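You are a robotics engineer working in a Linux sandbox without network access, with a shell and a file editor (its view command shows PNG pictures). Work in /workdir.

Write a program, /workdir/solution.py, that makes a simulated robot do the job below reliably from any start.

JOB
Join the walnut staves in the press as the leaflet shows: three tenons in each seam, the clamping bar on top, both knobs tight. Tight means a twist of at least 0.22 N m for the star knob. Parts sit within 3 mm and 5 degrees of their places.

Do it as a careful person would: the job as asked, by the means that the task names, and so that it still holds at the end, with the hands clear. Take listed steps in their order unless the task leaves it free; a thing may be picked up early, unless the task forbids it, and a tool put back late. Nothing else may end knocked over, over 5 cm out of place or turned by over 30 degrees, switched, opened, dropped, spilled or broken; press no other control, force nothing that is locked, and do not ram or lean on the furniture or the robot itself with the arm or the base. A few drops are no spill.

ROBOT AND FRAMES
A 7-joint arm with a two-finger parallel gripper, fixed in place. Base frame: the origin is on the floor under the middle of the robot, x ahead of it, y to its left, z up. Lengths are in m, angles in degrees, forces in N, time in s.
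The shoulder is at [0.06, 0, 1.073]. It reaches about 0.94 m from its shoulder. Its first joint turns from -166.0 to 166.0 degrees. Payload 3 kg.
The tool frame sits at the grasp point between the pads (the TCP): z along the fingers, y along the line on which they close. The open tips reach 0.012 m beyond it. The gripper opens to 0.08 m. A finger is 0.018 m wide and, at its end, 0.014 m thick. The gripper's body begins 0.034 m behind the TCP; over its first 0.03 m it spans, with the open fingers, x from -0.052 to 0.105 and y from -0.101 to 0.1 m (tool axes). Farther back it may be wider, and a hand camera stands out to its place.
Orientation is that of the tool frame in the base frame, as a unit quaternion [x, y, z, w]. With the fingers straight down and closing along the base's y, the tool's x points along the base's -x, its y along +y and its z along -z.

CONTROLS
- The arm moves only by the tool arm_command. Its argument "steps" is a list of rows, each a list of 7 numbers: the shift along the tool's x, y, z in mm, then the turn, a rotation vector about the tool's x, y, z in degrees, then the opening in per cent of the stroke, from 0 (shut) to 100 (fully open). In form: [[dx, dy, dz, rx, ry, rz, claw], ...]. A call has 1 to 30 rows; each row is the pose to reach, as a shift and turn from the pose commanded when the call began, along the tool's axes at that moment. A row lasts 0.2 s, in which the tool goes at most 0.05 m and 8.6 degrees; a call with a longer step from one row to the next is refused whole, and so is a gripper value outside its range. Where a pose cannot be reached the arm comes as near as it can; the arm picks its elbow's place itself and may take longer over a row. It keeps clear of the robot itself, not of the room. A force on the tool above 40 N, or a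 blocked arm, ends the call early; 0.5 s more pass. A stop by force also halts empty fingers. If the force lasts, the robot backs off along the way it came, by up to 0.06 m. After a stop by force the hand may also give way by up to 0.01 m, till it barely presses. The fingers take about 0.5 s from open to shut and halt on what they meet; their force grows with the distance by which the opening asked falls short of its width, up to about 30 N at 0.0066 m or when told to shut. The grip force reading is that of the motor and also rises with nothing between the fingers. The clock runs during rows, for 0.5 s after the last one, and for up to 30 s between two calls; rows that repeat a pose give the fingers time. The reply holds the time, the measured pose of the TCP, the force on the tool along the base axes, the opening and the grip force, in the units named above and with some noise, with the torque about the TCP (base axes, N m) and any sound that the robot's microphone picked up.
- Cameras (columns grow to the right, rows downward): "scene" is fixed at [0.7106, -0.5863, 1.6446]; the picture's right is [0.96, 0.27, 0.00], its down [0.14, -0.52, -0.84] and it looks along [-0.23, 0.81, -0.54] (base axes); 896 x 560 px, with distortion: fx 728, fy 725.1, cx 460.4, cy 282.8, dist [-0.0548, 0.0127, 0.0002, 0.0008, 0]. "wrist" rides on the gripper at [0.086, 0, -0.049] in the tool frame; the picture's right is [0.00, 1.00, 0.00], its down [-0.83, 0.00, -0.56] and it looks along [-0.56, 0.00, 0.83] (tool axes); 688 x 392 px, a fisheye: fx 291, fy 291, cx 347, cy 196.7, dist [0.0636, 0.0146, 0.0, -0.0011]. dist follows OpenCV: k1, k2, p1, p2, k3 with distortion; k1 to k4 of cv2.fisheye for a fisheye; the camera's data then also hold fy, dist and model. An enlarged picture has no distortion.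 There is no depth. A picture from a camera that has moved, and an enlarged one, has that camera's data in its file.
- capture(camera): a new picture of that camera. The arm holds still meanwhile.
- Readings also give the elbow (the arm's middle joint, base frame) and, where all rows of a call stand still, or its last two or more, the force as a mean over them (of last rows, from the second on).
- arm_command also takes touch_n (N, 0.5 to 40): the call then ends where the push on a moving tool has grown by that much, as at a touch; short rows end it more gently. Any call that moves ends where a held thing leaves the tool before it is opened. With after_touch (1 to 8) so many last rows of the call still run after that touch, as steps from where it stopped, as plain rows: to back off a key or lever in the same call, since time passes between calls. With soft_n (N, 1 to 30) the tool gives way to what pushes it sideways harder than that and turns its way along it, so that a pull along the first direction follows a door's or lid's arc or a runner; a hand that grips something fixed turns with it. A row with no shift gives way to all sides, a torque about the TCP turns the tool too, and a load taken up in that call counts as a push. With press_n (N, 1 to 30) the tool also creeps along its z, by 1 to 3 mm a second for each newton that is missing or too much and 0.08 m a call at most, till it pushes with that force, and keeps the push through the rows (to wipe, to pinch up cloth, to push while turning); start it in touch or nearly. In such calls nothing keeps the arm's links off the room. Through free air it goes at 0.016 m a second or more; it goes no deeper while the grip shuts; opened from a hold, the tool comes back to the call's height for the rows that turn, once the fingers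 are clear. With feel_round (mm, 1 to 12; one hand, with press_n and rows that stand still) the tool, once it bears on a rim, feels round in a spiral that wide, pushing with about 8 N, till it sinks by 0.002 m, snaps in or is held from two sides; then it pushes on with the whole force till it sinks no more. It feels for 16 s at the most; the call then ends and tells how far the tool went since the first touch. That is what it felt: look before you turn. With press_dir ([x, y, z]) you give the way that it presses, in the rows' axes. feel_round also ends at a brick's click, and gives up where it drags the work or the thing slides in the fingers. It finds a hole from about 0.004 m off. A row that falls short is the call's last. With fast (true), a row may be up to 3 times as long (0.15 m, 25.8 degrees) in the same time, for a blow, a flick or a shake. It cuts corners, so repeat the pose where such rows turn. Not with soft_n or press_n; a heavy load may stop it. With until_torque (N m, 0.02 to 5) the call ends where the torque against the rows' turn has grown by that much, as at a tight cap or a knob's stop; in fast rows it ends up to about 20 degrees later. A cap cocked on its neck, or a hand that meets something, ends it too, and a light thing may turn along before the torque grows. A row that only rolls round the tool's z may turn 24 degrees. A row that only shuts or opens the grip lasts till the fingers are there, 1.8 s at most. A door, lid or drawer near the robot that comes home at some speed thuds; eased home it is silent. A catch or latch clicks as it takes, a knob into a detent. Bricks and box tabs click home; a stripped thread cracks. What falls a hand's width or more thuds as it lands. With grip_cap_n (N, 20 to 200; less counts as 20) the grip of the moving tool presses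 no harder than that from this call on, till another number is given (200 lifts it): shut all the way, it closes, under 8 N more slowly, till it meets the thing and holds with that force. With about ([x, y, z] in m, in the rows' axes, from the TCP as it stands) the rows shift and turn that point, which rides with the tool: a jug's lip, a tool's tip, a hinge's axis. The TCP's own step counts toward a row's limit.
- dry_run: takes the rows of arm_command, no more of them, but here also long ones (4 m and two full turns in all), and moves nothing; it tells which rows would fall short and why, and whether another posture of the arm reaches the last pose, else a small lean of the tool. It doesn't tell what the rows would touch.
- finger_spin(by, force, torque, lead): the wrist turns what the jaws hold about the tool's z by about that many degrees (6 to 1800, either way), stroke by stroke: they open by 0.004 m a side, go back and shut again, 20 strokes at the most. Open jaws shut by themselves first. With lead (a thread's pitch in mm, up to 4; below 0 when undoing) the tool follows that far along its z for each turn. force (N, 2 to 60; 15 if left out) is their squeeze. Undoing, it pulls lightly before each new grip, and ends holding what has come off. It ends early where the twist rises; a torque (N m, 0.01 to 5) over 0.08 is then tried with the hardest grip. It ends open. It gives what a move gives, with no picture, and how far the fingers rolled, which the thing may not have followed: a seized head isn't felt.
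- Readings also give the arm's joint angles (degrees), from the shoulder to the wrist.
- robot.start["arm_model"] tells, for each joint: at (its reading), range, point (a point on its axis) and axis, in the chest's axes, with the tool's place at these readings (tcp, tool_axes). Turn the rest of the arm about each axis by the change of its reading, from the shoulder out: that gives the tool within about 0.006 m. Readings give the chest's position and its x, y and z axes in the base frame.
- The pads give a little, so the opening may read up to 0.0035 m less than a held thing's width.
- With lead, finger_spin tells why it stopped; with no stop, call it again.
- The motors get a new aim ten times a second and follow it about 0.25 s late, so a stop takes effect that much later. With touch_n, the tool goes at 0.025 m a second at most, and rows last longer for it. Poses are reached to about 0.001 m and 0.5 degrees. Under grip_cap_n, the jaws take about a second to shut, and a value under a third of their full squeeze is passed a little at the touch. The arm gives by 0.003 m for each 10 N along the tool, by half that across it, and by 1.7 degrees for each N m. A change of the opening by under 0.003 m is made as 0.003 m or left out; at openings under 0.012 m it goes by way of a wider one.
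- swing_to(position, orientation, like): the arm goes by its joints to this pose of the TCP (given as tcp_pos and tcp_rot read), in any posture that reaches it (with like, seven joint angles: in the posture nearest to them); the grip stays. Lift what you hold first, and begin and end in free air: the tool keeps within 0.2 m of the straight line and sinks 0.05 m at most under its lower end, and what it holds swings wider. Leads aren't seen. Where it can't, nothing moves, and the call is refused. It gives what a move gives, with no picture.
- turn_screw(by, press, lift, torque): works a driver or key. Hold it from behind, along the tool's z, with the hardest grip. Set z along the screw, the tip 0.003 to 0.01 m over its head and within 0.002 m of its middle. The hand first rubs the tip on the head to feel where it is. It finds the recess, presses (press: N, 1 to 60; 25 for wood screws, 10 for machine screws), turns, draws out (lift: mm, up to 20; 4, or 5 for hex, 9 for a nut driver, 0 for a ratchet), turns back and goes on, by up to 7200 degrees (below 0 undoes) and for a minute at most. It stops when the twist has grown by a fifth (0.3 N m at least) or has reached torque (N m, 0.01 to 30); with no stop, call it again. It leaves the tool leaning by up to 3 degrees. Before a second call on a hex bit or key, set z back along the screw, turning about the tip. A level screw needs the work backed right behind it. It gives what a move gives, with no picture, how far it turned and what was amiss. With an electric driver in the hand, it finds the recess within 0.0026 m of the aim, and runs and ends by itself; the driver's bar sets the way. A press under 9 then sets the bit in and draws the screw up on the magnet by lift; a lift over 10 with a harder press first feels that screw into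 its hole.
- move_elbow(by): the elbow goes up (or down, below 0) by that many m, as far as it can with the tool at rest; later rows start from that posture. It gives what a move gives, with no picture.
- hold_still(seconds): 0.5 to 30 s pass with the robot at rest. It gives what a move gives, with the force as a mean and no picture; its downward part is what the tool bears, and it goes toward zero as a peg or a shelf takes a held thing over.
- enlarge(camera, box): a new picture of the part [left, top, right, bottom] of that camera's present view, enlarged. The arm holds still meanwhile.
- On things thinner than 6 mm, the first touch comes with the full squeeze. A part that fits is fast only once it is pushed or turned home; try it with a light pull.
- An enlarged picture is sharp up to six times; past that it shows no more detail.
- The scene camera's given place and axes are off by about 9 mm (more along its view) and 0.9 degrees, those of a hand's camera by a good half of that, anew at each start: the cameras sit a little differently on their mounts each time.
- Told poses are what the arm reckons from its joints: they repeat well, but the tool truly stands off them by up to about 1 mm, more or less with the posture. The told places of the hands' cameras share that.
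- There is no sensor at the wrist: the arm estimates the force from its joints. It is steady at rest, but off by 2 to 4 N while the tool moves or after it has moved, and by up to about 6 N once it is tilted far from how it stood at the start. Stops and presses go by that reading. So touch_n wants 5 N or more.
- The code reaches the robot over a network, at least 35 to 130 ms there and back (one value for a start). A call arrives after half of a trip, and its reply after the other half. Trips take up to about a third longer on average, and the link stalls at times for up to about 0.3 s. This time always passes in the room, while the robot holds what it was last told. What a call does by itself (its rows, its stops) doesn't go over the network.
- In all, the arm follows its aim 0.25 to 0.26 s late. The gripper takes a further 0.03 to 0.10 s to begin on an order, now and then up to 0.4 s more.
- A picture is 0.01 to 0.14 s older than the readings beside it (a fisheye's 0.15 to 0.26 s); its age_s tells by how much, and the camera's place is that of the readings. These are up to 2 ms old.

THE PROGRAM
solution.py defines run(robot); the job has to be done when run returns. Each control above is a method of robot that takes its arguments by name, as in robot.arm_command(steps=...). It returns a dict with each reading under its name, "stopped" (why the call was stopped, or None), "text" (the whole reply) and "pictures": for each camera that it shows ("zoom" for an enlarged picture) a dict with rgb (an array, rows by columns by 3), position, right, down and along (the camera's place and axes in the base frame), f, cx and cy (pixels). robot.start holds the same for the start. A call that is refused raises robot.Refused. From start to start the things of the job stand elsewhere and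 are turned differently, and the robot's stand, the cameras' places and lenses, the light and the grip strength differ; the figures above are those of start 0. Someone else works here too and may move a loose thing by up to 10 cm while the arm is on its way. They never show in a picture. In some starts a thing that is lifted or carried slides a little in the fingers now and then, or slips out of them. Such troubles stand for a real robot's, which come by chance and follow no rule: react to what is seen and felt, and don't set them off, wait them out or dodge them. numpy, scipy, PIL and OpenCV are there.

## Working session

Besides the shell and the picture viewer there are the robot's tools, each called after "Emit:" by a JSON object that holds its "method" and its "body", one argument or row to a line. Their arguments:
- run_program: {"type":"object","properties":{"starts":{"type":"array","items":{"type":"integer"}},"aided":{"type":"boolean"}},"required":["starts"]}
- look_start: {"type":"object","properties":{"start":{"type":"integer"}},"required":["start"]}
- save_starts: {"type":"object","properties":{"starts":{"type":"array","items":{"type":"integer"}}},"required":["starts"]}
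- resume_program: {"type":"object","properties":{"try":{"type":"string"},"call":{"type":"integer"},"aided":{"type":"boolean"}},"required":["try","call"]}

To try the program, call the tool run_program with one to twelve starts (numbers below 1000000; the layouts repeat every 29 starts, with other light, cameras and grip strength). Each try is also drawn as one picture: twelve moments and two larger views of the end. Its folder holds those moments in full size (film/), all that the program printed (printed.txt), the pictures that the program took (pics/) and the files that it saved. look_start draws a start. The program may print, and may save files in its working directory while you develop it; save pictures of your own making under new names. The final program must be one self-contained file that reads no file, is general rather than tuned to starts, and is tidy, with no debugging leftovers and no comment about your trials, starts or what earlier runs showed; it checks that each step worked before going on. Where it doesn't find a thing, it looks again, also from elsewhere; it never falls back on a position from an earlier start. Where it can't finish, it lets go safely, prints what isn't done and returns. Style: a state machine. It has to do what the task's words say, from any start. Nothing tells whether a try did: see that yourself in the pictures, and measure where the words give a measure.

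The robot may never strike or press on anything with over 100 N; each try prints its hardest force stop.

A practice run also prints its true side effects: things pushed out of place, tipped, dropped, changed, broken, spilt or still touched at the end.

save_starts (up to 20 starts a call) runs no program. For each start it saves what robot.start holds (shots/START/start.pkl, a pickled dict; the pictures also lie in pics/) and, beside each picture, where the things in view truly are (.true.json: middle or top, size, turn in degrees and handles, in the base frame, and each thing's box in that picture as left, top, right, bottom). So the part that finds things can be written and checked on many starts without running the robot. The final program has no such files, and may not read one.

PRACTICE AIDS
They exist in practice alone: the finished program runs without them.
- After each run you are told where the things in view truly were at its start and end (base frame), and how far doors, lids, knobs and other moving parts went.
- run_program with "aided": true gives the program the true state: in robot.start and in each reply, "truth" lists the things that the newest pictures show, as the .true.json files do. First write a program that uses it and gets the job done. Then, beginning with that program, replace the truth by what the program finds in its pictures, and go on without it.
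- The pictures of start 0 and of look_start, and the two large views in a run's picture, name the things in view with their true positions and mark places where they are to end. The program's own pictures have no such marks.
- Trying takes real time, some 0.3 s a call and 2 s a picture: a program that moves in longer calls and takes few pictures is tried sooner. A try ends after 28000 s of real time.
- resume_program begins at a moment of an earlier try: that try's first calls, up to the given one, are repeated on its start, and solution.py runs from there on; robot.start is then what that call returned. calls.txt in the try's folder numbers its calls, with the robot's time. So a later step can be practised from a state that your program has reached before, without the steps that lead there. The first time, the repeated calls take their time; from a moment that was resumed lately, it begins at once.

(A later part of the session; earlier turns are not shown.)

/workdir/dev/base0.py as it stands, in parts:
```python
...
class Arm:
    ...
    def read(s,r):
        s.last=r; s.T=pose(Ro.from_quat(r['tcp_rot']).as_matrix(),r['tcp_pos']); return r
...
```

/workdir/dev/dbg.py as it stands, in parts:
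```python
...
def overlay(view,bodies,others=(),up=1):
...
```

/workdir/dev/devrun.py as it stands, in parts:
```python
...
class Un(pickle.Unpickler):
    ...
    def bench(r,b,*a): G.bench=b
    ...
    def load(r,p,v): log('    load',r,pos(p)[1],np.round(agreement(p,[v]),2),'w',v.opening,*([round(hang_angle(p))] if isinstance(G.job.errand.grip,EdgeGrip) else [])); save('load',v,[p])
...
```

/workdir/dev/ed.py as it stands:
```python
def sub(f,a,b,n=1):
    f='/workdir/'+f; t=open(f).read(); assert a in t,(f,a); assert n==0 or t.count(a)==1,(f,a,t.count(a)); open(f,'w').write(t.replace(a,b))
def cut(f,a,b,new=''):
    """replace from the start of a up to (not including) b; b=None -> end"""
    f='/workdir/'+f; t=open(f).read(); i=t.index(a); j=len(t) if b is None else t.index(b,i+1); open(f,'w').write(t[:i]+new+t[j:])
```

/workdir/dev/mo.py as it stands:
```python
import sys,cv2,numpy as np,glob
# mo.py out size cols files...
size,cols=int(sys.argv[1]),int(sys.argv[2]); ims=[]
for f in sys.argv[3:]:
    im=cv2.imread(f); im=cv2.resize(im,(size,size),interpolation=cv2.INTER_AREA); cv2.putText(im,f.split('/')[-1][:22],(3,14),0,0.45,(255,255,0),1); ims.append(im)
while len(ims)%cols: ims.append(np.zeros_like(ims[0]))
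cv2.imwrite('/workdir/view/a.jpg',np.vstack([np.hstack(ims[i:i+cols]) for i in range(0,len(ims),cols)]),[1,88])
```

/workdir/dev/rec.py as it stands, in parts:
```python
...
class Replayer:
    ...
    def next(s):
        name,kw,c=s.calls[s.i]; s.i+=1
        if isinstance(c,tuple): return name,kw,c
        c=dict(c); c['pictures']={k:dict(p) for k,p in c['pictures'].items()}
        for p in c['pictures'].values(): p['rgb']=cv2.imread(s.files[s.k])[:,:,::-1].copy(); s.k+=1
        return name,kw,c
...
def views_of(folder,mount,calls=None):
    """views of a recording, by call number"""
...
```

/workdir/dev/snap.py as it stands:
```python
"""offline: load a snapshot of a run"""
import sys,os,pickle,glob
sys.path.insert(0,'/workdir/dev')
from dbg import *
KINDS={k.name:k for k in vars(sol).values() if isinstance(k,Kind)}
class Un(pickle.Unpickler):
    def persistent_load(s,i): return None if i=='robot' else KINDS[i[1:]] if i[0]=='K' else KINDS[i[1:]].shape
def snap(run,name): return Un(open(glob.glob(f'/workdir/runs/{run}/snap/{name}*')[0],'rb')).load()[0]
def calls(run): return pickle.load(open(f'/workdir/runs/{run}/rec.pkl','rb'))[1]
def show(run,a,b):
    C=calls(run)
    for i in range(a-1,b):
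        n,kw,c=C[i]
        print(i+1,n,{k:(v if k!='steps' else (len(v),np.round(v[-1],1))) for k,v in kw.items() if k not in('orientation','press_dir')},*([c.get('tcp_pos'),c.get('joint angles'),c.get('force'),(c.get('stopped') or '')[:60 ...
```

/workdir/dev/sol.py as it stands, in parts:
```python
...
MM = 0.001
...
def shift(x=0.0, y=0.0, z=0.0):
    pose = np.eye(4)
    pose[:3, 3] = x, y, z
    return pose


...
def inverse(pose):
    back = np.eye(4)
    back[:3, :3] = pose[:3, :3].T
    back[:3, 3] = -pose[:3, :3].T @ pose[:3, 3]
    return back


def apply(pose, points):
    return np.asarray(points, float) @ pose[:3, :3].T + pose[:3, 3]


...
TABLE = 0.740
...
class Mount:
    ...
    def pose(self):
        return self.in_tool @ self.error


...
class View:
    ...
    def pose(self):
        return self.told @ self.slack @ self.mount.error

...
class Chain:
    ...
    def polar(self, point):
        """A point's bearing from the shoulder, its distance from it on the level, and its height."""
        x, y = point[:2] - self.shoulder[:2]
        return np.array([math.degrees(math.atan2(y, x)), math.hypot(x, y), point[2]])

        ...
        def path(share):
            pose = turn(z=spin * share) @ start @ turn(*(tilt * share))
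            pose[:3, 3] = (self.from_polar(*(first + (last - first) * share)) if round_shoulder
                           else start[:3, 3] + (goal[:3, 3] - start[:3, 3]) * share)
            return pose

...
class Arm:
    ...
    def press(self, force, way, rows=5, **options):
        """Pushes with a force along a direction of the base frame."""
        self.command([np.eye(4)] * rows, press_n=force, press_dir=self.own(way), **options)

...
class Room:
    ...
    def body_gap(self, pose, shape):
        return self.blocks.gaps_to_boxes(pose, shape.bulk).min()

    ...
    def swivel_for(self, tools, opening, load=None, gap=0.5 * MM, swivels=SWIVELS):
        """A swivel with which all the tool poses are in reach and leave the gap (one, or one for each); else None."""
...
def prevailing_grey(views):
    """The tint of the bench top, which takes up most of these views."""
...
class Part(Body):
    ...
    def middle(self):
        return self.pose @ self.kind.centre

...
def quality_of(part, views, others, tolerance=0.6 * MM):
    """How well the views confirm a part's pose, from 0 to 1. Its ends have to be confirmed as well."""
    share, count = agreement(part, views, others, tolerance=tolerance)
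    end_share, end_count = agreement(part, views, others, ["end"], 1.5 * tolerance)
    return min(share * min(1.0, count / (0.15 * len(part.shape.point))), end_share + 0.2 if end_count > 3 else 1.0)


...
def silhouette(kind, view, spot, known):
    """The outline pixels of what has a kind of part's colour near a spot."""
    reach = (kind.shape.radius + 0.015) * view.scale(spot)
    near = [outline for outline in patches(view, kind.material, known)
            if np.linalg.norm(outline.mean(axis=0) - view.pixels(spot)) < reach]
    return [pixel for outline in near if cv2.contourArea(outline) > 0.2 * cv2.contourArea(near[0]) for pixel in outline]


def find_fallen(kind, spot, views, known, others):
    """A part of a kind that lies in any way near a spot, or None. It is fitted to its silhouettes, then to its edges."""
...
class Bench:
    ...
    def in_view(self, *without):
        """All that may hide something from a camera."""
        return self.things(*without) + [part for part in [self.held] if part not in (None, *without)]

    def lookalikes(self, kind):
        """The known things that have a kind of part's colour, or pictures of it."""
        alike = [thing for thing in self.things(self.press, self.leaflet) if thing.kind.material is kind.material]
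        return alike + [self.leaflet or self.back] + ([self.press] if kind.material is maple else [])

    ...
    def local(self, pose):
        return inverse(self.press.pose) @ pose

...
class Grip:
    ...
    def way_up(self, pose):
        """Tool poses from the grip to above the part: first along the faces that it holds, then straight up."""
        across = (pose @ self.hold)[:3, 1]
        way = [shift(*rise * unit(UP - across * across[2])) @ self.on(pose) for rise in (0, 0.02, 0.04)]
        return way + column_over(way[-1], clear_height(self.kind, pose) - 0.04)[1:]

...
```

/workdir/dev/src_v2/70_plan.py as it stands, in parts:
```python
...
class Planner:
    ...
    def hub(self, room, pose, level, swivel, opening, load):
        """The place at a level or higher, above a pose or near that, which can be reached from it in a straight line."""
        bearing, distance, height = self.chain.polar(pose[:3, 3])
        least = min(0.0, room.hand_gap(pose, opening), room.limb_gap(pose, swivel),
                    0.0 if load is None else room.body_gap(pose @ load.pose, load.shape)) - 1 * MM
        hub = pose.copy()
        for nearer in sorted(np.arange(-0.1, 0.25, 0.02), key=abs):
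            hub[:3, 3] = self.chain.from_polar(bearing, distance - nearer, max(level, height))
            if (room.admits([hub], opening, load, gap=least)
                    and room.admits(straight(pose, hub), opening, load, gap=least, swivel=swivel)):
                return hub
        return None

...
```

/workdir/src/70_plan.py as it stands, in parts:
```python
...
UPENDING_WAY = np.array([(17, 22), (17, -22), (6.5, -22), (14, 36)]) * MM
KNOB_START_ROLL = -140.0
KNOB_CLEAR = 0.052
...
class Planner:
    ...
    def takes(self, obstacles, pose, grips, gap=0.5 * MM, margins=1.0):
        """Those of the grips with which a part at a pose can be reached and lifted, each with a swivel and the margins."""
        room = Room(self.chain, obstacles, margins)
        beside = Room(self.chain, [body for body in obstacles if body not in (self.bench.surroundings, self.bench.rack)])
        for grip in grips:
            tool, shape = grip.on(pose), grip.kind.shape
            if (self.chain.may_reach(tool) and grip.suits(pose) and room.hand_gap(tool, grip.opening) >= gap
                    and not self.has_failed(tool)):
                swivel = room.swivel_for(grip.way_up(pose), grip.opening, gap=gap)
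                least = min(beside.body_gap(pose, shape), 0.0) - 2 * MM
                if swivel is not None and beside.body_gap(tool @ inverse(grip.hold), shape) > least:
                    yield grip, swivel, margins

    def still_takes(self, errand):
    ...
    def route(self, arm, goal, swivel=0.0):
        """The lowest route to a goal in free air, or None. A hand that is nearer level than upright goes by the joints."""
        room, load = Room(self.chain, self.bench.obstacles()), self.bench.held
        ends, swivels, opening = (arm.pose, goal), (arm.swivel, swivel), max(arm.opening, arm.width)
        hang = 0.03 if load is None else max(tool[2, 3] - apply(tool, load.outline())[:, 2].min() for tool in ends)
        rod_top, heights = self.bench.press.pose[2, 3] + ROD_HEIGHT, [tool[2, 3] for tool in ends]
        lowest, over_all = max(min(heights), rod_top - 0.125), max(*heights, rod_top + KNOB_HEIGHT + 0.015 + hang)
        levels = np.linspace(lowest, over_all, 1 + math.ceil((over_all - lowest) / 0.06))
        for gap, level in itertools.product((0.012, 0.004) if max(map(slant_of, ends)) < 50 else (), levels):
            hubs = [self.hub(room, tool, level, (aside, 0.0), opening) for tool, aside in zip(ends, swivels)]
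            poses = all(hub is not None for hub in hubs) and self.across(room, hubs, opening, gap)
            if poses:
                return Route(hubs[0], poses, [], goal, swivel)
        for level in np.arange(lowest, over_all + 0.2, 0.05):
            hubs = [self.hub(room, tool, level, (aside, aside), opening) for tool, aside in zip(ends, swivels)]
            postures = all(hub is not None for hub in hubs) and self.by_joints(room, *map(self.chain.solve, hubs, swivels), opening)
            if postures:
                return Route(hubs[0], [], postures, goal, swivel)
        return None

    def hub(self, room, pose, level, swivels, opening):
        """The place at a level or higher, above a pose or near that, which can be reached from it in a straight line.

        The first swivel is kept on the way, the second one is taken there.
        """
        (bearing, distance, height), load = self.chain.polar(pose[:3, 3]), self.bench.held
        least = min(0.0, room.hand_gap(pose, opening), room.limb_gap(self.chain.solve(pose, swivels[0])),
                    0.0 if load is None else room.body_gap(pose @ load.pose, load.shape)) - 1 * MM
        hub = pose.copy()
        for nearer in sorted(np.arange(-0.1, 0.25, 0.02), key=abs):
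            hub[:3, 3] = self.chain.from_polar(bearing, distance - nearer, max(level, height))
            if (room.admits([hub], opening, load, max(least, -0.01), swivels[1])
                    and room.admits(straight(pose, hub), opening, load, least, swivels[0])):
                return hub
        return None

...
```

```bash
cd /workdir; PYTHONPATH=dev python3 - <<'E'
from ed import *
f='src/70_plan.py'
sub(f,'''                swivel = room.swivel_for(grip.way_up(pose), grip.opening, gap=gap)
                least = min(beside.body_gap(pose, shape), 0.0) - 2 * MM
                if swivel is not None and beside.body_gap(tool @ inverse(grip.hold), shape) > least:
                    yield grip, swivel, margins
''','''                way = grip.way_up(pose)
                swivel = room.swivel_for(way, grip.opening, gap=gap)
                least = min(beside.body_gap(pose, shape), 0.0) - 2 * MM
                if (swivel is not None and beside.body_gap(tool @ inverse(grip.hold), shape) > least
                        and self.hub(room, way[-1], LOWEST_LEVEL, (swivel, swivel), grip.opening, None) is not None):
                    yield grip, swivel, margins
''')
sub(f,"def hub(self, room, pose, level, swivels, opening):","def hub(self, room, pose, level, swivels, opening, load):")
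sub(f,"(bearing, distance, height), load = self.chain.polar(pose[:3, 3]), self.bench.held","bearing, distance, height = self.chain.polar(pose[:3, 3])")
sub(f,"(aside, 0.0), opening)","(aside, 0.0), opening, load)")
sub(f,"(aside, aside), opening)","(aside, aside), opening, load)")
sub(f,"max(min(heights), rod_top - 0.125)","max(min(heights), LOWEST_LEVEL)")
sub(f,"KNOB_START_ROLL =","LOWEST_LEVEL = TABLE + 0.153\nKNOB_START_ROLL =")
E
./build.sh; time dev/both.sh dev/t_plan.py $(seq 0 28) > /tmp/plan.txt; grep -c . /tmp/plan.txt; grep -E "STUCK|NOROUTE|CHANGED|rror" /tmp/plan.txt; cut -c1-220 /tmp/plan.txt | sort -n | head -30
```

```text
29
0 [baro18 carry 0.02,-0.10>0.48,-0.02,-90]y-21 firsto-18y-21 tenons25 inner innero-36p12 tenonl3s50 tenonl-3 tenonl9 last o-36y-21 baro18y-21 knoby-19 knoby-18 (20s, 467 rows)
1 [baro18 carry -0.02,-0.10>0.24,-0.14,180] first tenons25 innero-18s70y-21 inner last  bar knob knoby-19 (17s, 463 rows)
2 [bar carry 0.02,-0.11>0.04,-0.15,-3] first inner innero36s50 last  bar knoby-19 knob (10s, 416 rows)
3 [knobp12l7s70 carry -0.18,0.09>-0.12,-0.17,-60] [baro18 carry -0.02,-0.12>0.28,-0.20,180]y-20 first innero-36y-21 innero-54y-21 last  bary-20 knoby-19 knob (15s, 453 rows)
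4 [baro18p-8 carry -0.01,-0.10>0.36,-0.17,180] firsto-18y-21 innero-36y-21 innero-36 last  bar knoby-19 knob (11s, 445 rows)
5 [bar carry -0.02,-0.09>0.08,0.16,0] first tenons25 tenons50 tenons70 inner tenons25 tenons25 inner last  bars-25 knob knob (10s, 415 rows)
6 [bar carry -0.02,-0.10>0.12,0.19,0] first inner innero54y-21 last  bars-25 knob knob (11s, 384 rows)
7 [knobp12d-1ks25 carry -0.14,0.09>-0.40,0.04,-60] [knob carry 0.03,0.11>0.08,-0.11,60] first inner inner last  bar knob knob (33s, 451 rows)
8 [knobp-8 carry 0.02,0.19>0.36,0.10,60] [bar carry -0.03,-0.12>-0.03,-0.14,1] first inner inner last  bar knoby-20 knobs25 (20s, 413 rows)
9 [bar carry -0.03,-0.11>0.52,-0.02,-90] firstl20d8s25 inner innero54p22y-21 last  bary-21 knoby-19 knob (9s, 422 rows)
10 [bar carry -0.02,-0.10>0.00,-0.14,-2] firsto-18y-21 tenons25 inner innero-36 last  bar knoby-19 knob (10s, 397 rows)
11 [knobp22 carry -0.08,0.13>-0.08,-0.17,0] [bar carry 0.00,-0.10>0.36,-0.20,0]y-20 first tenons25 tenons70 innero-18 innero-54l13y-21 last  bary-20 knoby-20 knob (14s, 439 rows)
12 [knobp-8d-1s50 carry -0.17,0.09>-0.24,-0.08,0] [baro18 carry 0.03,-0.10>0.28,0.10,0] first inner inner last  bars70 knob knob (18s, 414 rows)
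13 [bar carry 0.01,-0.12>-0.00,-0.14,0] first inner innero-36y-21 last  bar knoby-18 knoby-19 (8s, 385 rows)
14 [knob carry 0.03,0.15>0.11,0.20,-94] [bar carry 0.02,-0.10>-0.01,-0.15,-3] first inner inner last  bar knobs-25 knob (25s, 393 rows)
15 [knob carry -0.04,0.17>0.24,0.19,0] [knobs-25 carry 0.11,0.11>0.16,0.20,165] first inner innery-21 last  barl7d2 knobs-25 knobs-25 (54s, 383 rows)
16 [bar carry -0.02,-0.11>-0.04,-0.14,-0] first tenons25 tenons50 tenons50 inner innero-36 last  bar knoby-19 knob (11s, 419 rows)
17 [bar carry -0.04,-0.12>-0.04,-0.14,-1] first inner inner last  bar knoby-20 knoby-23 (7s, 414 rows)
18 [bar carry -0.01,-0.10>0.08,0.16,0] first inner innero-36 last  bars-25 knob knob (11s, 360 rows)
19 [baro-36p-8l-13d-4 carry 0.00,0.07>0.12,0.19,0] firsto-18y-21 tenons25 tenons25 innero-18 inner last  bars-25 knob knob (12s, 403 rows)
20 [bar carry -0.00,-0.09>-0.00,-0.14,0] firsto-36y-21 inner innero-18 last  bar knoby-22 knoby-20 (10s, 450 rows)
21 [bar carry 0.01,-0.10>0.08,0.19,0] first tenons25 tenons50 tenons50 innero-18y-21 tenons25 inner last  bars-25 knob knob (10s, 448 rows)
22 [bar carry -0.02,-0.11>0.24,-0.08,-0] first innero18d8 innero36 tenonl3 last  bar knob knob (16s, 441 rows)
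23 [knobp-8d-1s50 carry -0.08,0.12>-0.24,-0.08,180] [bar carry 0.01,-0.11>-0.01,-0.15,-178] firstd8 innero-18s70 innero18l-13 tenonp-8d1 last  bar knoby-18 knob (12s, 453 rows)
24 [bar carry 0.01,-0.12>0.01,-0.14,2] first inners70 innero36 last  bar knob knobs25 (8s, 397 rows)
25 [bar carry 0.01,-0.10>0.52,-0.02,-90] first inners-70 innerl-7 last  bary-21 knob knoby-19 (10s, 400 rows)
26 [bar carry 0.06,-0.12>0.06,-0.14,3] firsto-18y-21 inner innero36l13s70 last  bar knoby-21 knoby-20 (18s, 372 rows)
27 [bar carry 0.05,-0.09>0.32,0.10,0] firsto-18y-21 innero18d8s25 tenony-18 innerl20 tenony-20 last  bars50 knob knoby-19 (15s, 363 rows)
28 [knobp12k carry -0.05,0.14>-0.04,-0.17,0] [bar carry 0.03,-0.11>0.48,-0.02,-90] first innerl-7 innero-36p22l35d8s50 last  bary-21 knoby-20 knob (58s, 402 rows)
real	4m18.657s
user	8m1.545s
sys	0m0.187s
```

Emit:
{"method": "resume_program", "body": {
  "try": "022_start30",
  "call": 661
}}

```text
start 30: the program ran to its end; ended at 1565 s after 165 calls; force stops 0; side effects: none; picture: runs/025_start30/film.png
truly, at the start (base frame, m): outer walnut stave middle [0.503, 0.344, 0.768], turned -2.0 degrees; small loose tenon middle [0.531, -0.336, 0.772], turned -55.0 degrees; small loose tenon middle [0.571, -0.308, 0.772], turned -55.0 degrees; small loose tenon middle [0.61, -0.281, 0.772], turned -55.0 degrees; inner walnut stave middle [0.545, 0.509, 0.768], turned -13.0 degrees; small loose tenon middle [0.555, -0.37, 0.772], turned -55.0 degrees; small loose tenon middle [0.595, -0.343, 0.772], turned -55.0 degrees; small loose tenon middle [0.634, -0.315, 0.772], turned -55.0 degrees; inner walnut stave middle [0.627, -0.209, 0.768], turned 0.0 degrees; small loose tenon middle [0.58, -0.405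, 0.772], turned -55.0 degrees; small loose tenon middle [0.619, -0.377, 0.772], turned -55.0 degrees; small loose tenon middle [0.658, -0.35, 0.772], turned -55.0 degrees; outer walnut stave middle [0.49, 0.418, 0.768], turned 5.0 degrees; maple clamping bar middle [0.467, 0.081, 0.751], turned -91.0 degrees; star knob middle [0.4, 0.216, 0.751], turned -140.0 degrees; star knob middle [0.375, 0.033, 0.751], turned -55.0 degrees
truly, at the end (base frame, m): outer walnut stave middle [0.562, 0.059, 0.786], turned -90.0 degrees; small loose tenon middle [0.469, 0.226, 0.744], turned -138.0 degrees; inner walnut stave middle [0.562, 0.059, 0.842], turned -90.0 degrees; small loose tenon middle [0.408, 0.044, 0.744], turned -145.0 degrees; inner walnut stave middle [0.562, 0.06, 0.898], turned 90.0 degrees; small loose tenon middle [0.562, 0.16, 0.925], turned -90.0 degrees; outer walnut stave middle [0.491, 0.416, 0.768], turned 4.0 degrees; maple clamping bar middle [0.422, -0.182, 0.751], turned -90.0 degrees; star knob middle [0.4, 0.216, 0.751], turned -140.0 degrees; star knob middle [0.375, 0.033, 0.751], turned -55.0 degrees; leaflet middle [0.813, 0.372, 0.873], turned -92.0 degrees
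Trouble in state upend: the tenon has left the fingers
Trouble in state choose: no tenon is within the hand's reach
Trouble in state choose: no tenon is within the hand's reach
stopped on purpose
real 171s, of that in calls 138s, 165 calls
sim time 1565.4
```

```bash
cd /workdir; W=170 dev/lg 025_start30 661 | grep -v -E "stock|leaflet|rack"
```

```text
[661 1258s] choose
[661 1258s] errand carry tenon Edge at [120.4 -222.9 -13.6 70.1 66.7 64.3] lean90 o-0 slant10 l0 sw25 m1.0 cost4.0 -> False
[661 1258s] approach
[667 1273s] confirm True [120.2 -223.1 -14.4 71.3 64.9 66.8] 0.97
[667 1273s] choose
[667 1273s] errand carry tenon Edge at [120.2 -223.1 -14.4 71.3 64.9 66.8] lean89 o-0 slant19 l0 sw0 m1.0 cost5.0 -> False
[667 1273s] approach
[673 1281s] confirm True [120.2 -223 -14.3 71.6 64.8 66.5] 0.96
[673 1281s] grasp
[674 1285s] stop: stopped in row 17: the force on the tool changed by as much as was asked; the commanded pose now lies on the row's line, as far along as the tool got he
[674 1285s] touch [1.4 -0.4 -2.2 -0.1 -0.2 0] F [0.9, 0.4, 0.6] w 0.0333
[675 1287s] lift
[676 1288s] check_load
[677 1288s] load False [0.41 1.52 0.59 0.15 0.01 -0.07] [0.38 79] w 0.0202 70
[677 1288s] upend
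[680 1301s] stop: stopped in row 17: the force on the tool changed by as much as was asked; the commanded pose now lies on the row's line, as far along as the tool got he
[680 1301s] touch [8.2 -1.1 2.2 0.1 0.6 -0.1] F [-3.1, -3.2, 2.5] w 0.0075
[681 1304s] TROUBLE upend the tenon has left the fingers
[681 1304s] recover
[682 1305s] stop: heard: thud F [0.8, -1.8, 0.0] w 0.0174 at [-162.8 -18.8 305.3]
[683 1308s] touch [0.1 0.1 0.2 0 0 0] F [1.4, 0.0, 0.7] w 0.0174
[683 1308s] survey
[710 1349s] fallen tenon [-168.6 -95.5 -13.3] None
[734 1389s] fallen tenon [-165 -97 -16.1] None
[741 1404s] fallen tenon [118.8 -18.5 15.1] None
[768 1452s] fallen tenon [-165 -97 -16.1] (array([-180.9, -106.6, -21.5, 50.2, -77.3, 12.5]), 92, (0.62))
[768 1452s] cpu 14s
[768 1452s] choose
[768 1452s] errand None
[768 1452s] TROUBLE choose no tenon is within the hand's reach
[768 1452s] recover
[770 1463s] touch [-0.2 -0.3 0.3 0 0 0] F [1.1, -0.9, -0.1] w 0.0275
[770 1463s] survey
[799 1512s] fallen tenon [14.6 -153.2 -13.2] (array([31.9, -143.6, -8.2, 75.9, 79.3, 125.7]), 82, (0.64))
[824 1557s] fallen tenon [-166.1 -97.5 -14.6] (array([-149.9, -82.1, -20.5, -9 , 95.5, 57]), 91, (0.61))
[824 1557s] cpu 8s
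[824 1557s] choose
[824 1557s] errand None
[824 1557s] TROUBLE choose no tenon is within the hand's reach
[824 1557s] recover
[826 1565s] touch [0.5 -0.2 0.3 0 0 0] F [0.7, -0.1, 0.2] w 0.0374
```

```bash
cd /workdir; ls runs/025_start30/ov | head -20; ls runs/025_start30/film; python3 dev/mo.py 500 3 runs/025_start30/ov/673_confirm.jpg runs/025_start30/ov/677_load.jpg runs/025_start30/ov/710_fallen0.jpg; python3 - <<'E'
import sys; sys.path.insert(0,'dev')
from snap import *
show('025_start30',13,22)
E
```

```text
667_confirm.jpg
673_confirm.jpg
677_load.jpg
710_fallen0.jpg
710_fallen1.jpg
734_fallen0.jpg
734_fallen1.jpg
741_fallen0.jpg
741_fallen1.jpg
768_fallen0.jpg
768_fallen1.jpg
799_fallen0.jpg
799_fallen1.jpg
824_fallen0.jpg
824_fallen1.jpg
00_1258s.png
01_1258s.png
02_1325s.png
03_1325s.png
04_1397s.png
05_1397s.png
06_1472s.png
07_1472s.png
08_1551s.png
09_1551s.png
10_1565s.png
11_1565s.png
13 arm_command {'steps': (18, array([-19.1,   0.6,  56. ,  -0.3,   0.1,  -0.1,  42.2])), 'touch_n': 6.0} [0.34, -0.036, 0.755] [4.0, 15.1, -7.9, 161.5, 84.6, 21.3, 7.3] [0.9, 0.4, 0.6] stopped in row 17: the force on the tool changed by as much 
14 arm_command {'steps': (3, array([0., 0., 0., 0., 0., 0., 0.]))} [0.34, -0.036, 0.7549] [4.0, 15.1, -7.9, 161.5, 84.5, 21.3, 7.3] [0.4, -1.1, 0.7] 
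15 arm_command {'steps': (6, array([  9.9,   0.5, -28.3,   0. ,   0. ,   0. ,   0. ]))} [0.3398, -0.0359, 0.7845] [4.7, 6.8, -9.6, 165.8, 73.1, 21.3, 18.3] [0.6, -0.6, -0.5] 
16 enlarge {'camera': 'wrist', 'box': [305, 251, 431, 392]} None None None 
17 arm_command {'steps': (24, array([ 343.3,  181.2, -158.1,   21.4,  -10. , -123.3,    0. ]))} [0.5397, 0.2184, 1.0499] [15.9, -2.3, 8.4, 124.5, 0.5, 57.6, -5.7] [0.2, 0.2, -0.6] 
18 arm_command {'steps': (4, array([-1.1,  1.2,  0.5,  0.1,  0.2, -0.1,  0. ]))} [0.5401, 0.2206, 1.0489] [16.0, -2.0, 8.5, 124.4, 0.5, 57.6, -5.4] [1.0, -0.3, 0.6] 
19 arm_command {'steps': (17, array([-10. ,  -0.6,  43.5,   0.1,   0.2,  -0.2,   0. ])), 'touch_n': 25.0} [0.5426, 0.2201, 1.0032] [16.0, 2.0, 8.6, 126.6, -0.7, 52.1, -4.9] [-3.1, -3.2, 2.5] stopped in row 17: the force on the tool changed by as much 
20 arm_command {'steps': (9, array([ -0. ,   0.9, -60.2,  -0.1,  -0.6,   0.1,   0. ]))} [0.5431, 0.2218, 1.0633] [15.9, -2.1, 8.7, 122.2, 0.2, 60.0, -5.5] [0.8, -1.8, -0.1] 
21 arm_command {'steps': (2, array([ 0. ,  0. ,  0. ,  0. ,  0. ,  0. , 21.9]))} [0.5431, 0.2218, 1.0633] [15.9, -2.1, 8.7, 122.2, 0.2, 60.0, -5.5] [0.8, -1.8, 0.0] 
22 arm_command {'steps': (14, array([  0.1,  -0.1, -50. ,   0. ,   0. ,   0. ,  21.9])), 'touch_n': 15.0} [0.543, 0.2218, 1.1131] [15.8, -4.4, 8.7, 117.3, 0.6, 67.2, -5.7] [1.4, 0.0, 0.7] 
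```

View /workdir/view/a.jpg

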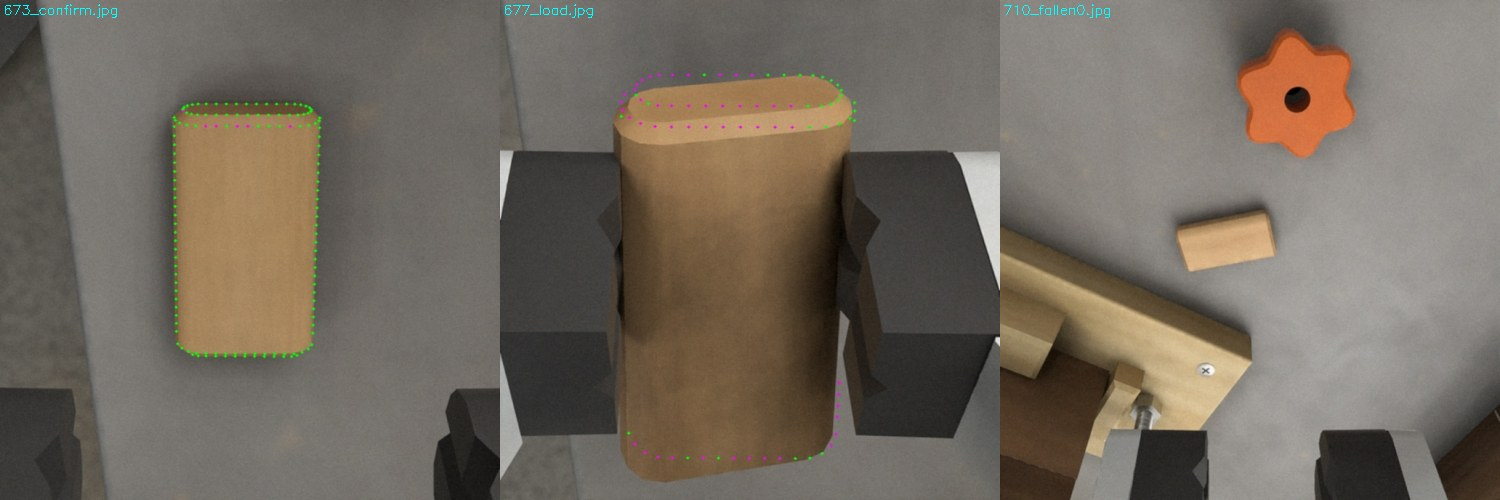

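```bash
cd /workdir; cat > dev/t_fallen.py <<'E'
"""offline find_fallen on the recorded close views: t_fallen.py RUN..."""
import sys,re,time; sys.path.insert(0,'/workdir/dev')
from snap import *
import rec
def cases(run):
    log=open(f'runs/{run}/log.txt').read(); snaps=sorted((int(os.path.basename(f).split('_')[0]),f) for f in glob.glob(f'runs/{run}/snap/*'))
    base=int(re.match(r'\[(\d+)',log).group(1))
    for m in re.finditer(r'\[(\d+) \d+s\]\s+fallen (.*?) \[([^\]]*)\] (.*)',log):
        n=int(m.group(1)); f=next((f for k,f in snaps if k>=n),snaps[-1][1]); j=Un(open(f,'rb')).load()[0]; b=j.bench; mt=j.eyes.mount
        V=rec.views_of('runs/'+run,mt,range(n-base-45,n-base+1)); vs=list(V.values())
        if not hasattr(mt,'grey'): mt.grey=prevailing_grey(list(rec.views_of('runs/'+run,mt,range(0,60)).values()))
        spot=apply(b.press.pose,np.array(m.group(3).split(),float)/1000); kind=KINDS[m.group(2)]
        b.loose=[p for p in b.loose if not(p.sightings and p.kind is kind and np.linalg.norm(p.middle()[:3,3]-spot)<kind.shape.radius+0.01)]
        yield n,kind,spot,vs[-2:],b,m.group(4)
if __name__=='__main__':
  os.makedirs('view/f',exist_ok=True)
  for run in sys.argv[1:]:
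    for n,kind,spot,vs,b,old in cases(run):
        t=time.time(); p=find_fallen(kind,spot,vs,b.lookalikes(kind),b.in_view())
        print(run,n,kind.name,np.round(b.local(shift(*spot))[:3,3]*1000),[len(silhouette(kind,v,spot,b.lookalikes(kind))) for v in vs],'->',p and (np.round(b.local(p.middle())[:3,3]*1000,1),np.round(p.pose[2,:3],2),round(float(quality_of(p,vs,b.in_view())),2)),f'{time.time()-t:.0f}s',flush=True)
        for i,v in enumerate(vs):
            im=overlay(v,[p] if p else [],b.in_view()).copy()
            for q in silhouette(kind,v,spot,b.lookalikes(kind)): im[q[1],q[0]]=(255,0,0)
            cv2.imwrite(f'view/f/{run}_{n}_{i}.jpg',im)
E
(python3 dev/t_fallen.py 025_start30 022_start30 022_start31 022_start21 > /tmp/f1.txt 2>&1 &  python3 dev/t_fallen.py 022_start33 022_start35 022_start39 022_start42 022_start48 > /tmp/f2.txt 2>&1; wait); cat /tmp/f1.txt /tmp/f2.txt | sed 's/array//g; s/  */ /g' | cut -c1-150
```

```text
025_start30 710 tenon [-169. -96. -13.] [230, 345] -> None 1s
025_start30 734 tenon [-165. -97. -16.] [205, 390] -> None 1s
025_start30 741 tenon [119. -18. 15.] [221, 277] -> None 1s
025_start30 768 tenon [-165. -97. -16.] [377, 600] -> None 1s
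025_start30 799 tenon [ 15. -153. -13.] [347, 358] -> (([ 16.6, -155.6, -12.4]), ([0.54, 0.83, 0.14]), 0.65) 1s
025_start30 824 tenon [-166. -98. -15.] [316, 585] -> (([-164.5, -95.6, -20.4]), ([-0.87, 0.5 , -0. ]), 0.61) 1s
022_start30 163 tenon [ 98. -215. -16.] [760, 1081] -> (([ 100.3, -222.1, -17.4]), ([0.67, 0.74, 0.05]), 0.79) 1s
022_start30 194 tenon [ 98. -215. -16.] [758, 889] -> None 1s
022_start30 437 tenon [ 19. -153. -16.] [415, 359] -> (([ 15.8, -153.2, -14.4]), ([0.36, 0.93, 0.13]), 0.78) 1s
022_start30 573 tenon [ 19. -153. -13.] [412, 343] -> (([ 16. , -153.8, -13.7]), ([0.21, 0.97, 0.07]), 0.76) 1s
022_start30 600 tenon [ 99. -221. -14.] [857, 983] -> (([ 100.5, -221.2, -16. ]), ([0.57, 0.82, 0.07]), 0.81) 1s
022_start30 635 tenon [ 13. -153. -17.] [352, 371] -> (([ 15.2, -153.4, -16.2]), ([0.37, 0.93, 0.07]), 0.81) 1s
022_start30 661 tenon [ 91. -223. -15.] [553, 982] -> (([ 100.3, -224.1, -19. ]), ([ 0.8, -0.6, 0. ]), 0.73) 1s
022_start30 761 tenon [-259. 126. -15.] [399, 551] -> (([-257.4, 128.5, -20.7]), ([-0.96, -0.28, 0.02]), 0.56) 1s
022_start30 789 tenon [ 18. -154. -13.] [386, 341] -> (([ 15.6, -153.5, -15.8]), ([0.39, 0.91, 0.13]), 0.76) 1s
022_start30 841 tenon [-256. 130. -15.] [487, 419] -> None 1s
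022_start31 131 first outer stave [-264. -184. -14.] [272, 356] -> (([-262.2, -159.9, -6. ]), ([-0. , 1. , 0.08]), 1.0) 2s
022_start31 180 first outer stave [ 439. -139. 132.] [230, 314] -> (([ 439.2, -139.4, 131.8]), ([-1., 0., -0.]), 0.99) 2s
022_start31 198 first outer stave [ 439. -139. 132.] [230, 328] -> (([ 439.2, -139.4, 131.8]), ([-1., 0., -0.]), 0.98) 2s
022_start31 216 first outer stave [ 439. -139. 132.] [229, 320] -> (([ 439.4, -139.2, 131.8]), ([ 1., -0., -0.]), 0.98) 2s
022_start31 234 first outer stave [ 439. -139. 132.] [231, 175] -> (([ 439.5, -139.3, 132.2]), ([-1., 0., -0.]), 0.99) 2s
022_start31 252 first outer stave [ 440. -139. 132.] [231, 175] -> (([ 439.3, -139.3, 131.8]), ([ 1., -0., -0.]), 0.99) 1s
022_start31 270 first outer stave [ 439. -139. 132.] [231, 175] -> (([ 439.4, -139.2, 132. ]), ([-1., 0., -0.]), 0.99) 2s
022_start31 288 first outer stave [ 439. -139. 132.] [228, 311] -> (([ 439.1, -139.2, 131.9]), ([-1., 0., -0.]), 1.0) 2s
022_start31 307 first outer stave [ 439. -139. 132.] [325, 164] -> (([ 439.4, -138.4, 131.3]), ([ 1., -0., 0.]), 0.91) 1s
022_start31 326 first outer stave [ 439. -138. 131.] [230, 317] -> (([ 439.4, -139.3, 131.9]), ([-1., 0., -0.]), 0.99) 2s
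022_start31 344 first outer stave [ 439. -139. 132.] [229, 299] -> (([ 439.1, -139.2, 131.6]), ([ 1., -0., -0.]), 1.0) 1s
022_start21 120 tenon [ 416. -131. -15.] [287, 349] -> (([ 400.5, -136.4, 1.4]), ([0., 0., 1.]), 0.97) 1s
022_start33 172 tenon [242. -62. -15.] [458, 425] -> (([240.7, -63.2, -14.4]), ([0.63, 0.69, 0.37]), 0.67) 1s
022_start33 352 tenon [ 262. -113. -14.] [410, 387] -> (([ 263. , -113.5, -14. ]), ([-0.16, 0.99, -0.02]), 0.94) 1s
022_start33 386 tenon [ 262. -112. -16.] [492, 528] -> (([ 262.2, -113.4, -15.4]), ([0.01, 1. , 0.01]), 0.95) 1s
022_start33 431 tenon [-54. 157. -13.] [403, 416] -> (([-53.1, 152.8, -14.5]), ([ 0.02, -1. , -0. ]), 0.93) 1s
022_start33 482 tenon [-179. 114. -15.] [427, 461] -> (([-180.4, 110.5, -14.6]), ([ 0.02, 1. , -0.02]), 0.98) 1s
022_start33 589 tenon [241. -62. -15.] [449, 535] -> (([241.5, -63.1, -15.9]), ([-0.37, -0.92, 0.1 ]), 0.62) 1s
022_start33 621 tenon [-180. 111. -13.] [395, 427] -> (([-180.7, 110.4, -14.3]), ([-0.02, 1. , -0. ]), 0.98) 1s
022_start35 136 tenon [ 50. -25. 4.] [467, 365] -> (([ 49.5, -26.5, 2.6]), ([0.31, 0.95, 0.09]), 0.78) 1s
022_start35 274 tenon [348. -87. 10.] [379, 318] -> (([346.9, -89.1, 11. ]), ([-0.19, 0.98, -0.02]), 0.93) 1s
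022_start35 400 inner stave [-301. -198. -13.] [353, 313] -> (([-286.6, -186.6, -5.9]), ([-0. , -1. , 0.03]), 0.84) 1s
022_start35 459 inner stave [-201. -135. 132.] [243, 172] -> (([-202. , -135.5, 131.5]), ([ 1. , -0.01, -0. ]), 0.94) 1s
022_start35 477 inner stave [-202. -136. 132.] [240, 170] -> (([-201.9, -135.6, 131.4]), ([ 1. , -0.01, -0. ]), 0.97) 1s
022_start35 495 inner stave [-202. -136. 131.] [362, 245] -> (([-200.9, -134.6, 131.6]), ([ 1., 0., -0.]), 0.9) 1s
022_start35 516 inner stave [-201. -135. 132.] [243, 235] -> (([-201.7, -135.7, 131. ]), ([-1. , 0.01, -0. ]), 0.93) 1s
022_start35 535 inner stave [-202. -136. 131.] [194, 171] -> None 1s
022_start35 563 inner stave [-266. -100. -13.] [300, 585] -> None 2s
022_start35 570 inner stave [-448. -40. -14.] [585, 665] -> (([-400.7, -43.5, 38.5]), ([-0.29, 0.95, 0.1 ]), 0.86) 2s
022_start35 599 inner stave [-266. -101. -13.] [299, 1040] -> None 2s
022_start35 611 inner stave [-476. -54. -15.] [658, 750] -> (([-399.5, -43.2, 39.1]), ([-0.28, 0.95, 0.16]), 1.0) 2s
022_start35 649 inner stave [-344. -68. -15.] [483, 560] -> None 2s
022_start35 655 inner stave [-169. -92. -15.] [238, 0] -> None 0s
022_start35 663 last outer stave [-344. -68. -15.] [478, 554] -> None 2s
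022_start35 669 last outer stave [-169. -92. -15.] [239, 0] -> None 0s
022_start39 163 tenon [ 38. -44. 3.] [943, 468] -> (([ 37.4, -46.8, 6. ]), ([-0.01, 0.97, 0.25]), 0.71) 1s
022_start39 201 tenon [ 71. -25. 15.] [225, 243] -> None 1s
022_start39 225 tenon [ 71. -25. 15.] [181, 158] -> None 1s
022_start39 255 tenon [-118. -26. 13.] [355, 0] -> None 0s
022_start39 263 tenon [ 71. -25. 15.] [207, 220] -> None 1s
022_start39 323 tenon [-31. -10. 11.] [271, 0] -> None 0s
022_start39 333 tenon [ 71. -27. 14.] [517, 471] -> None 1s
022_start39 357 tenon [118. -17. 12.] [675, 242] -> None 1s
022_start39 365 tenon [-31. -10. 11.] [560, 0] -> None 0s
022_start39 390 tenon [118. -17. 12.] [354, 278] -> None 1s
022_start39 397 tenon [-31. -10. 11.] [234, 0] -> None 0s
022_start39 509 tenon [118. -16. 12.] [395, 253] -> None 1s
022_start39 537 tenon [118. -16. 12.] [286, 265] -> None 1s
022_start39 547 tenon [-23. -11. 13.] [322, 169] -> None 1s
022_start39 621 tenon [ 33. -65. -15.] [423, 396] -> (([ 34.2, -67.5, -14.1]), ([-0.02, -1. , 0. ]), 0.92) 1s
022_start39 645 tenon [ 71. -25. 15.] [177, 253] -> None 1s
022_start39 671 tenon [ 71. -25. 15.] [434, 362] -> None 1s
022_start39 704 tenon [ 86. -64. -15.] [414, 407] -> (([ 86.8, -66.6, -14.1]), ([0.02, 1. , 0.01]), 0.79) 1s
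022_start39 729 tenon [-71. -20. 14.] [510, 186] -> None 1s
022_start39 735 tenon [ 71. -26. 15.] [491, 303] -> None 1s
022_start39 763 tenon [-71. -20. 14.] [446, 105] -> None 1s
022_start39 769 tenon [ 71. -26. 15.] [217, 234] -> None 1s
022_start39 802 tenon [ 159. -105. -16.] [369, 383] -> (([ 160.5, -105.1, -14. ]), ([-0.18, 0.98, -0.01]), 0.97) 1s
022_start39 826 tenon [-71. -25. 13.] [587, 293] -> None 1s
022_start39 832 tenon [118. -18. 14.] [542, 282] -> None 1s
022_start39 860 tenon [-71. -25. 13.] [498, 418] -> None 1s
022_start39 866 tenon [118. -18. 14.] [384, 302] -> None 1s
022_start39 916 tenon [ 159. -105. -16.] [360, 393] -> (([ 160.2, -105.2, -14. ]), ([ 0.19, -0.98, -0. ]), 0.95) 1s
022_start39 965 tenon [ 71. -27. 17.] [208, 297] -> None 1s
022_start39 992 tenon [ 159. -105. -14.] [359, 376] -> (([ 160.7, -105.1, -13.7]), ([ 0.18, -0.98, -0.01]), 0.98) 1s
022_start39 1016 tenon [-71. -24. 13.] [764, 485] -> None 1s
022_start39 1022 tenon [119. -15. 16.] [340, 345] -> None 1s
022_start39 1050 tenon [-71. -24. 13.] [607, 295] -> None 1s
022_start39 1056 tenon [119. -15. 16.] [363, 365] -> None 1s
022_start48 186 tenon [-2. 7. 59.] [402, 207] -> (([-0.4, 0.9, 55. ]), ([-0.01, 0.02, 1. ]), 0.97) 1s
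022_start48 239 tenon [-3. 7. 59.] [372, 224] -> (([-0.9, 2.7, 56.2]), ([-0.11, 0.1 , 0.99]), 0.75) 1s
```

```bash
cd /workdir; python3 dev/mo.py 380 4 view/f/025_start30_710_{0,1}.jpg view/f/022_start30_600_{0,1}.jpg view/f/022_start30_635_{0,1}.jpg view/f/022_start33_172_{0,1}.jpg view/f/022_start39_163_{0,1}.jpg view/f/022_start39_333_{0,1}.jpg
```

```text
(no output)
```

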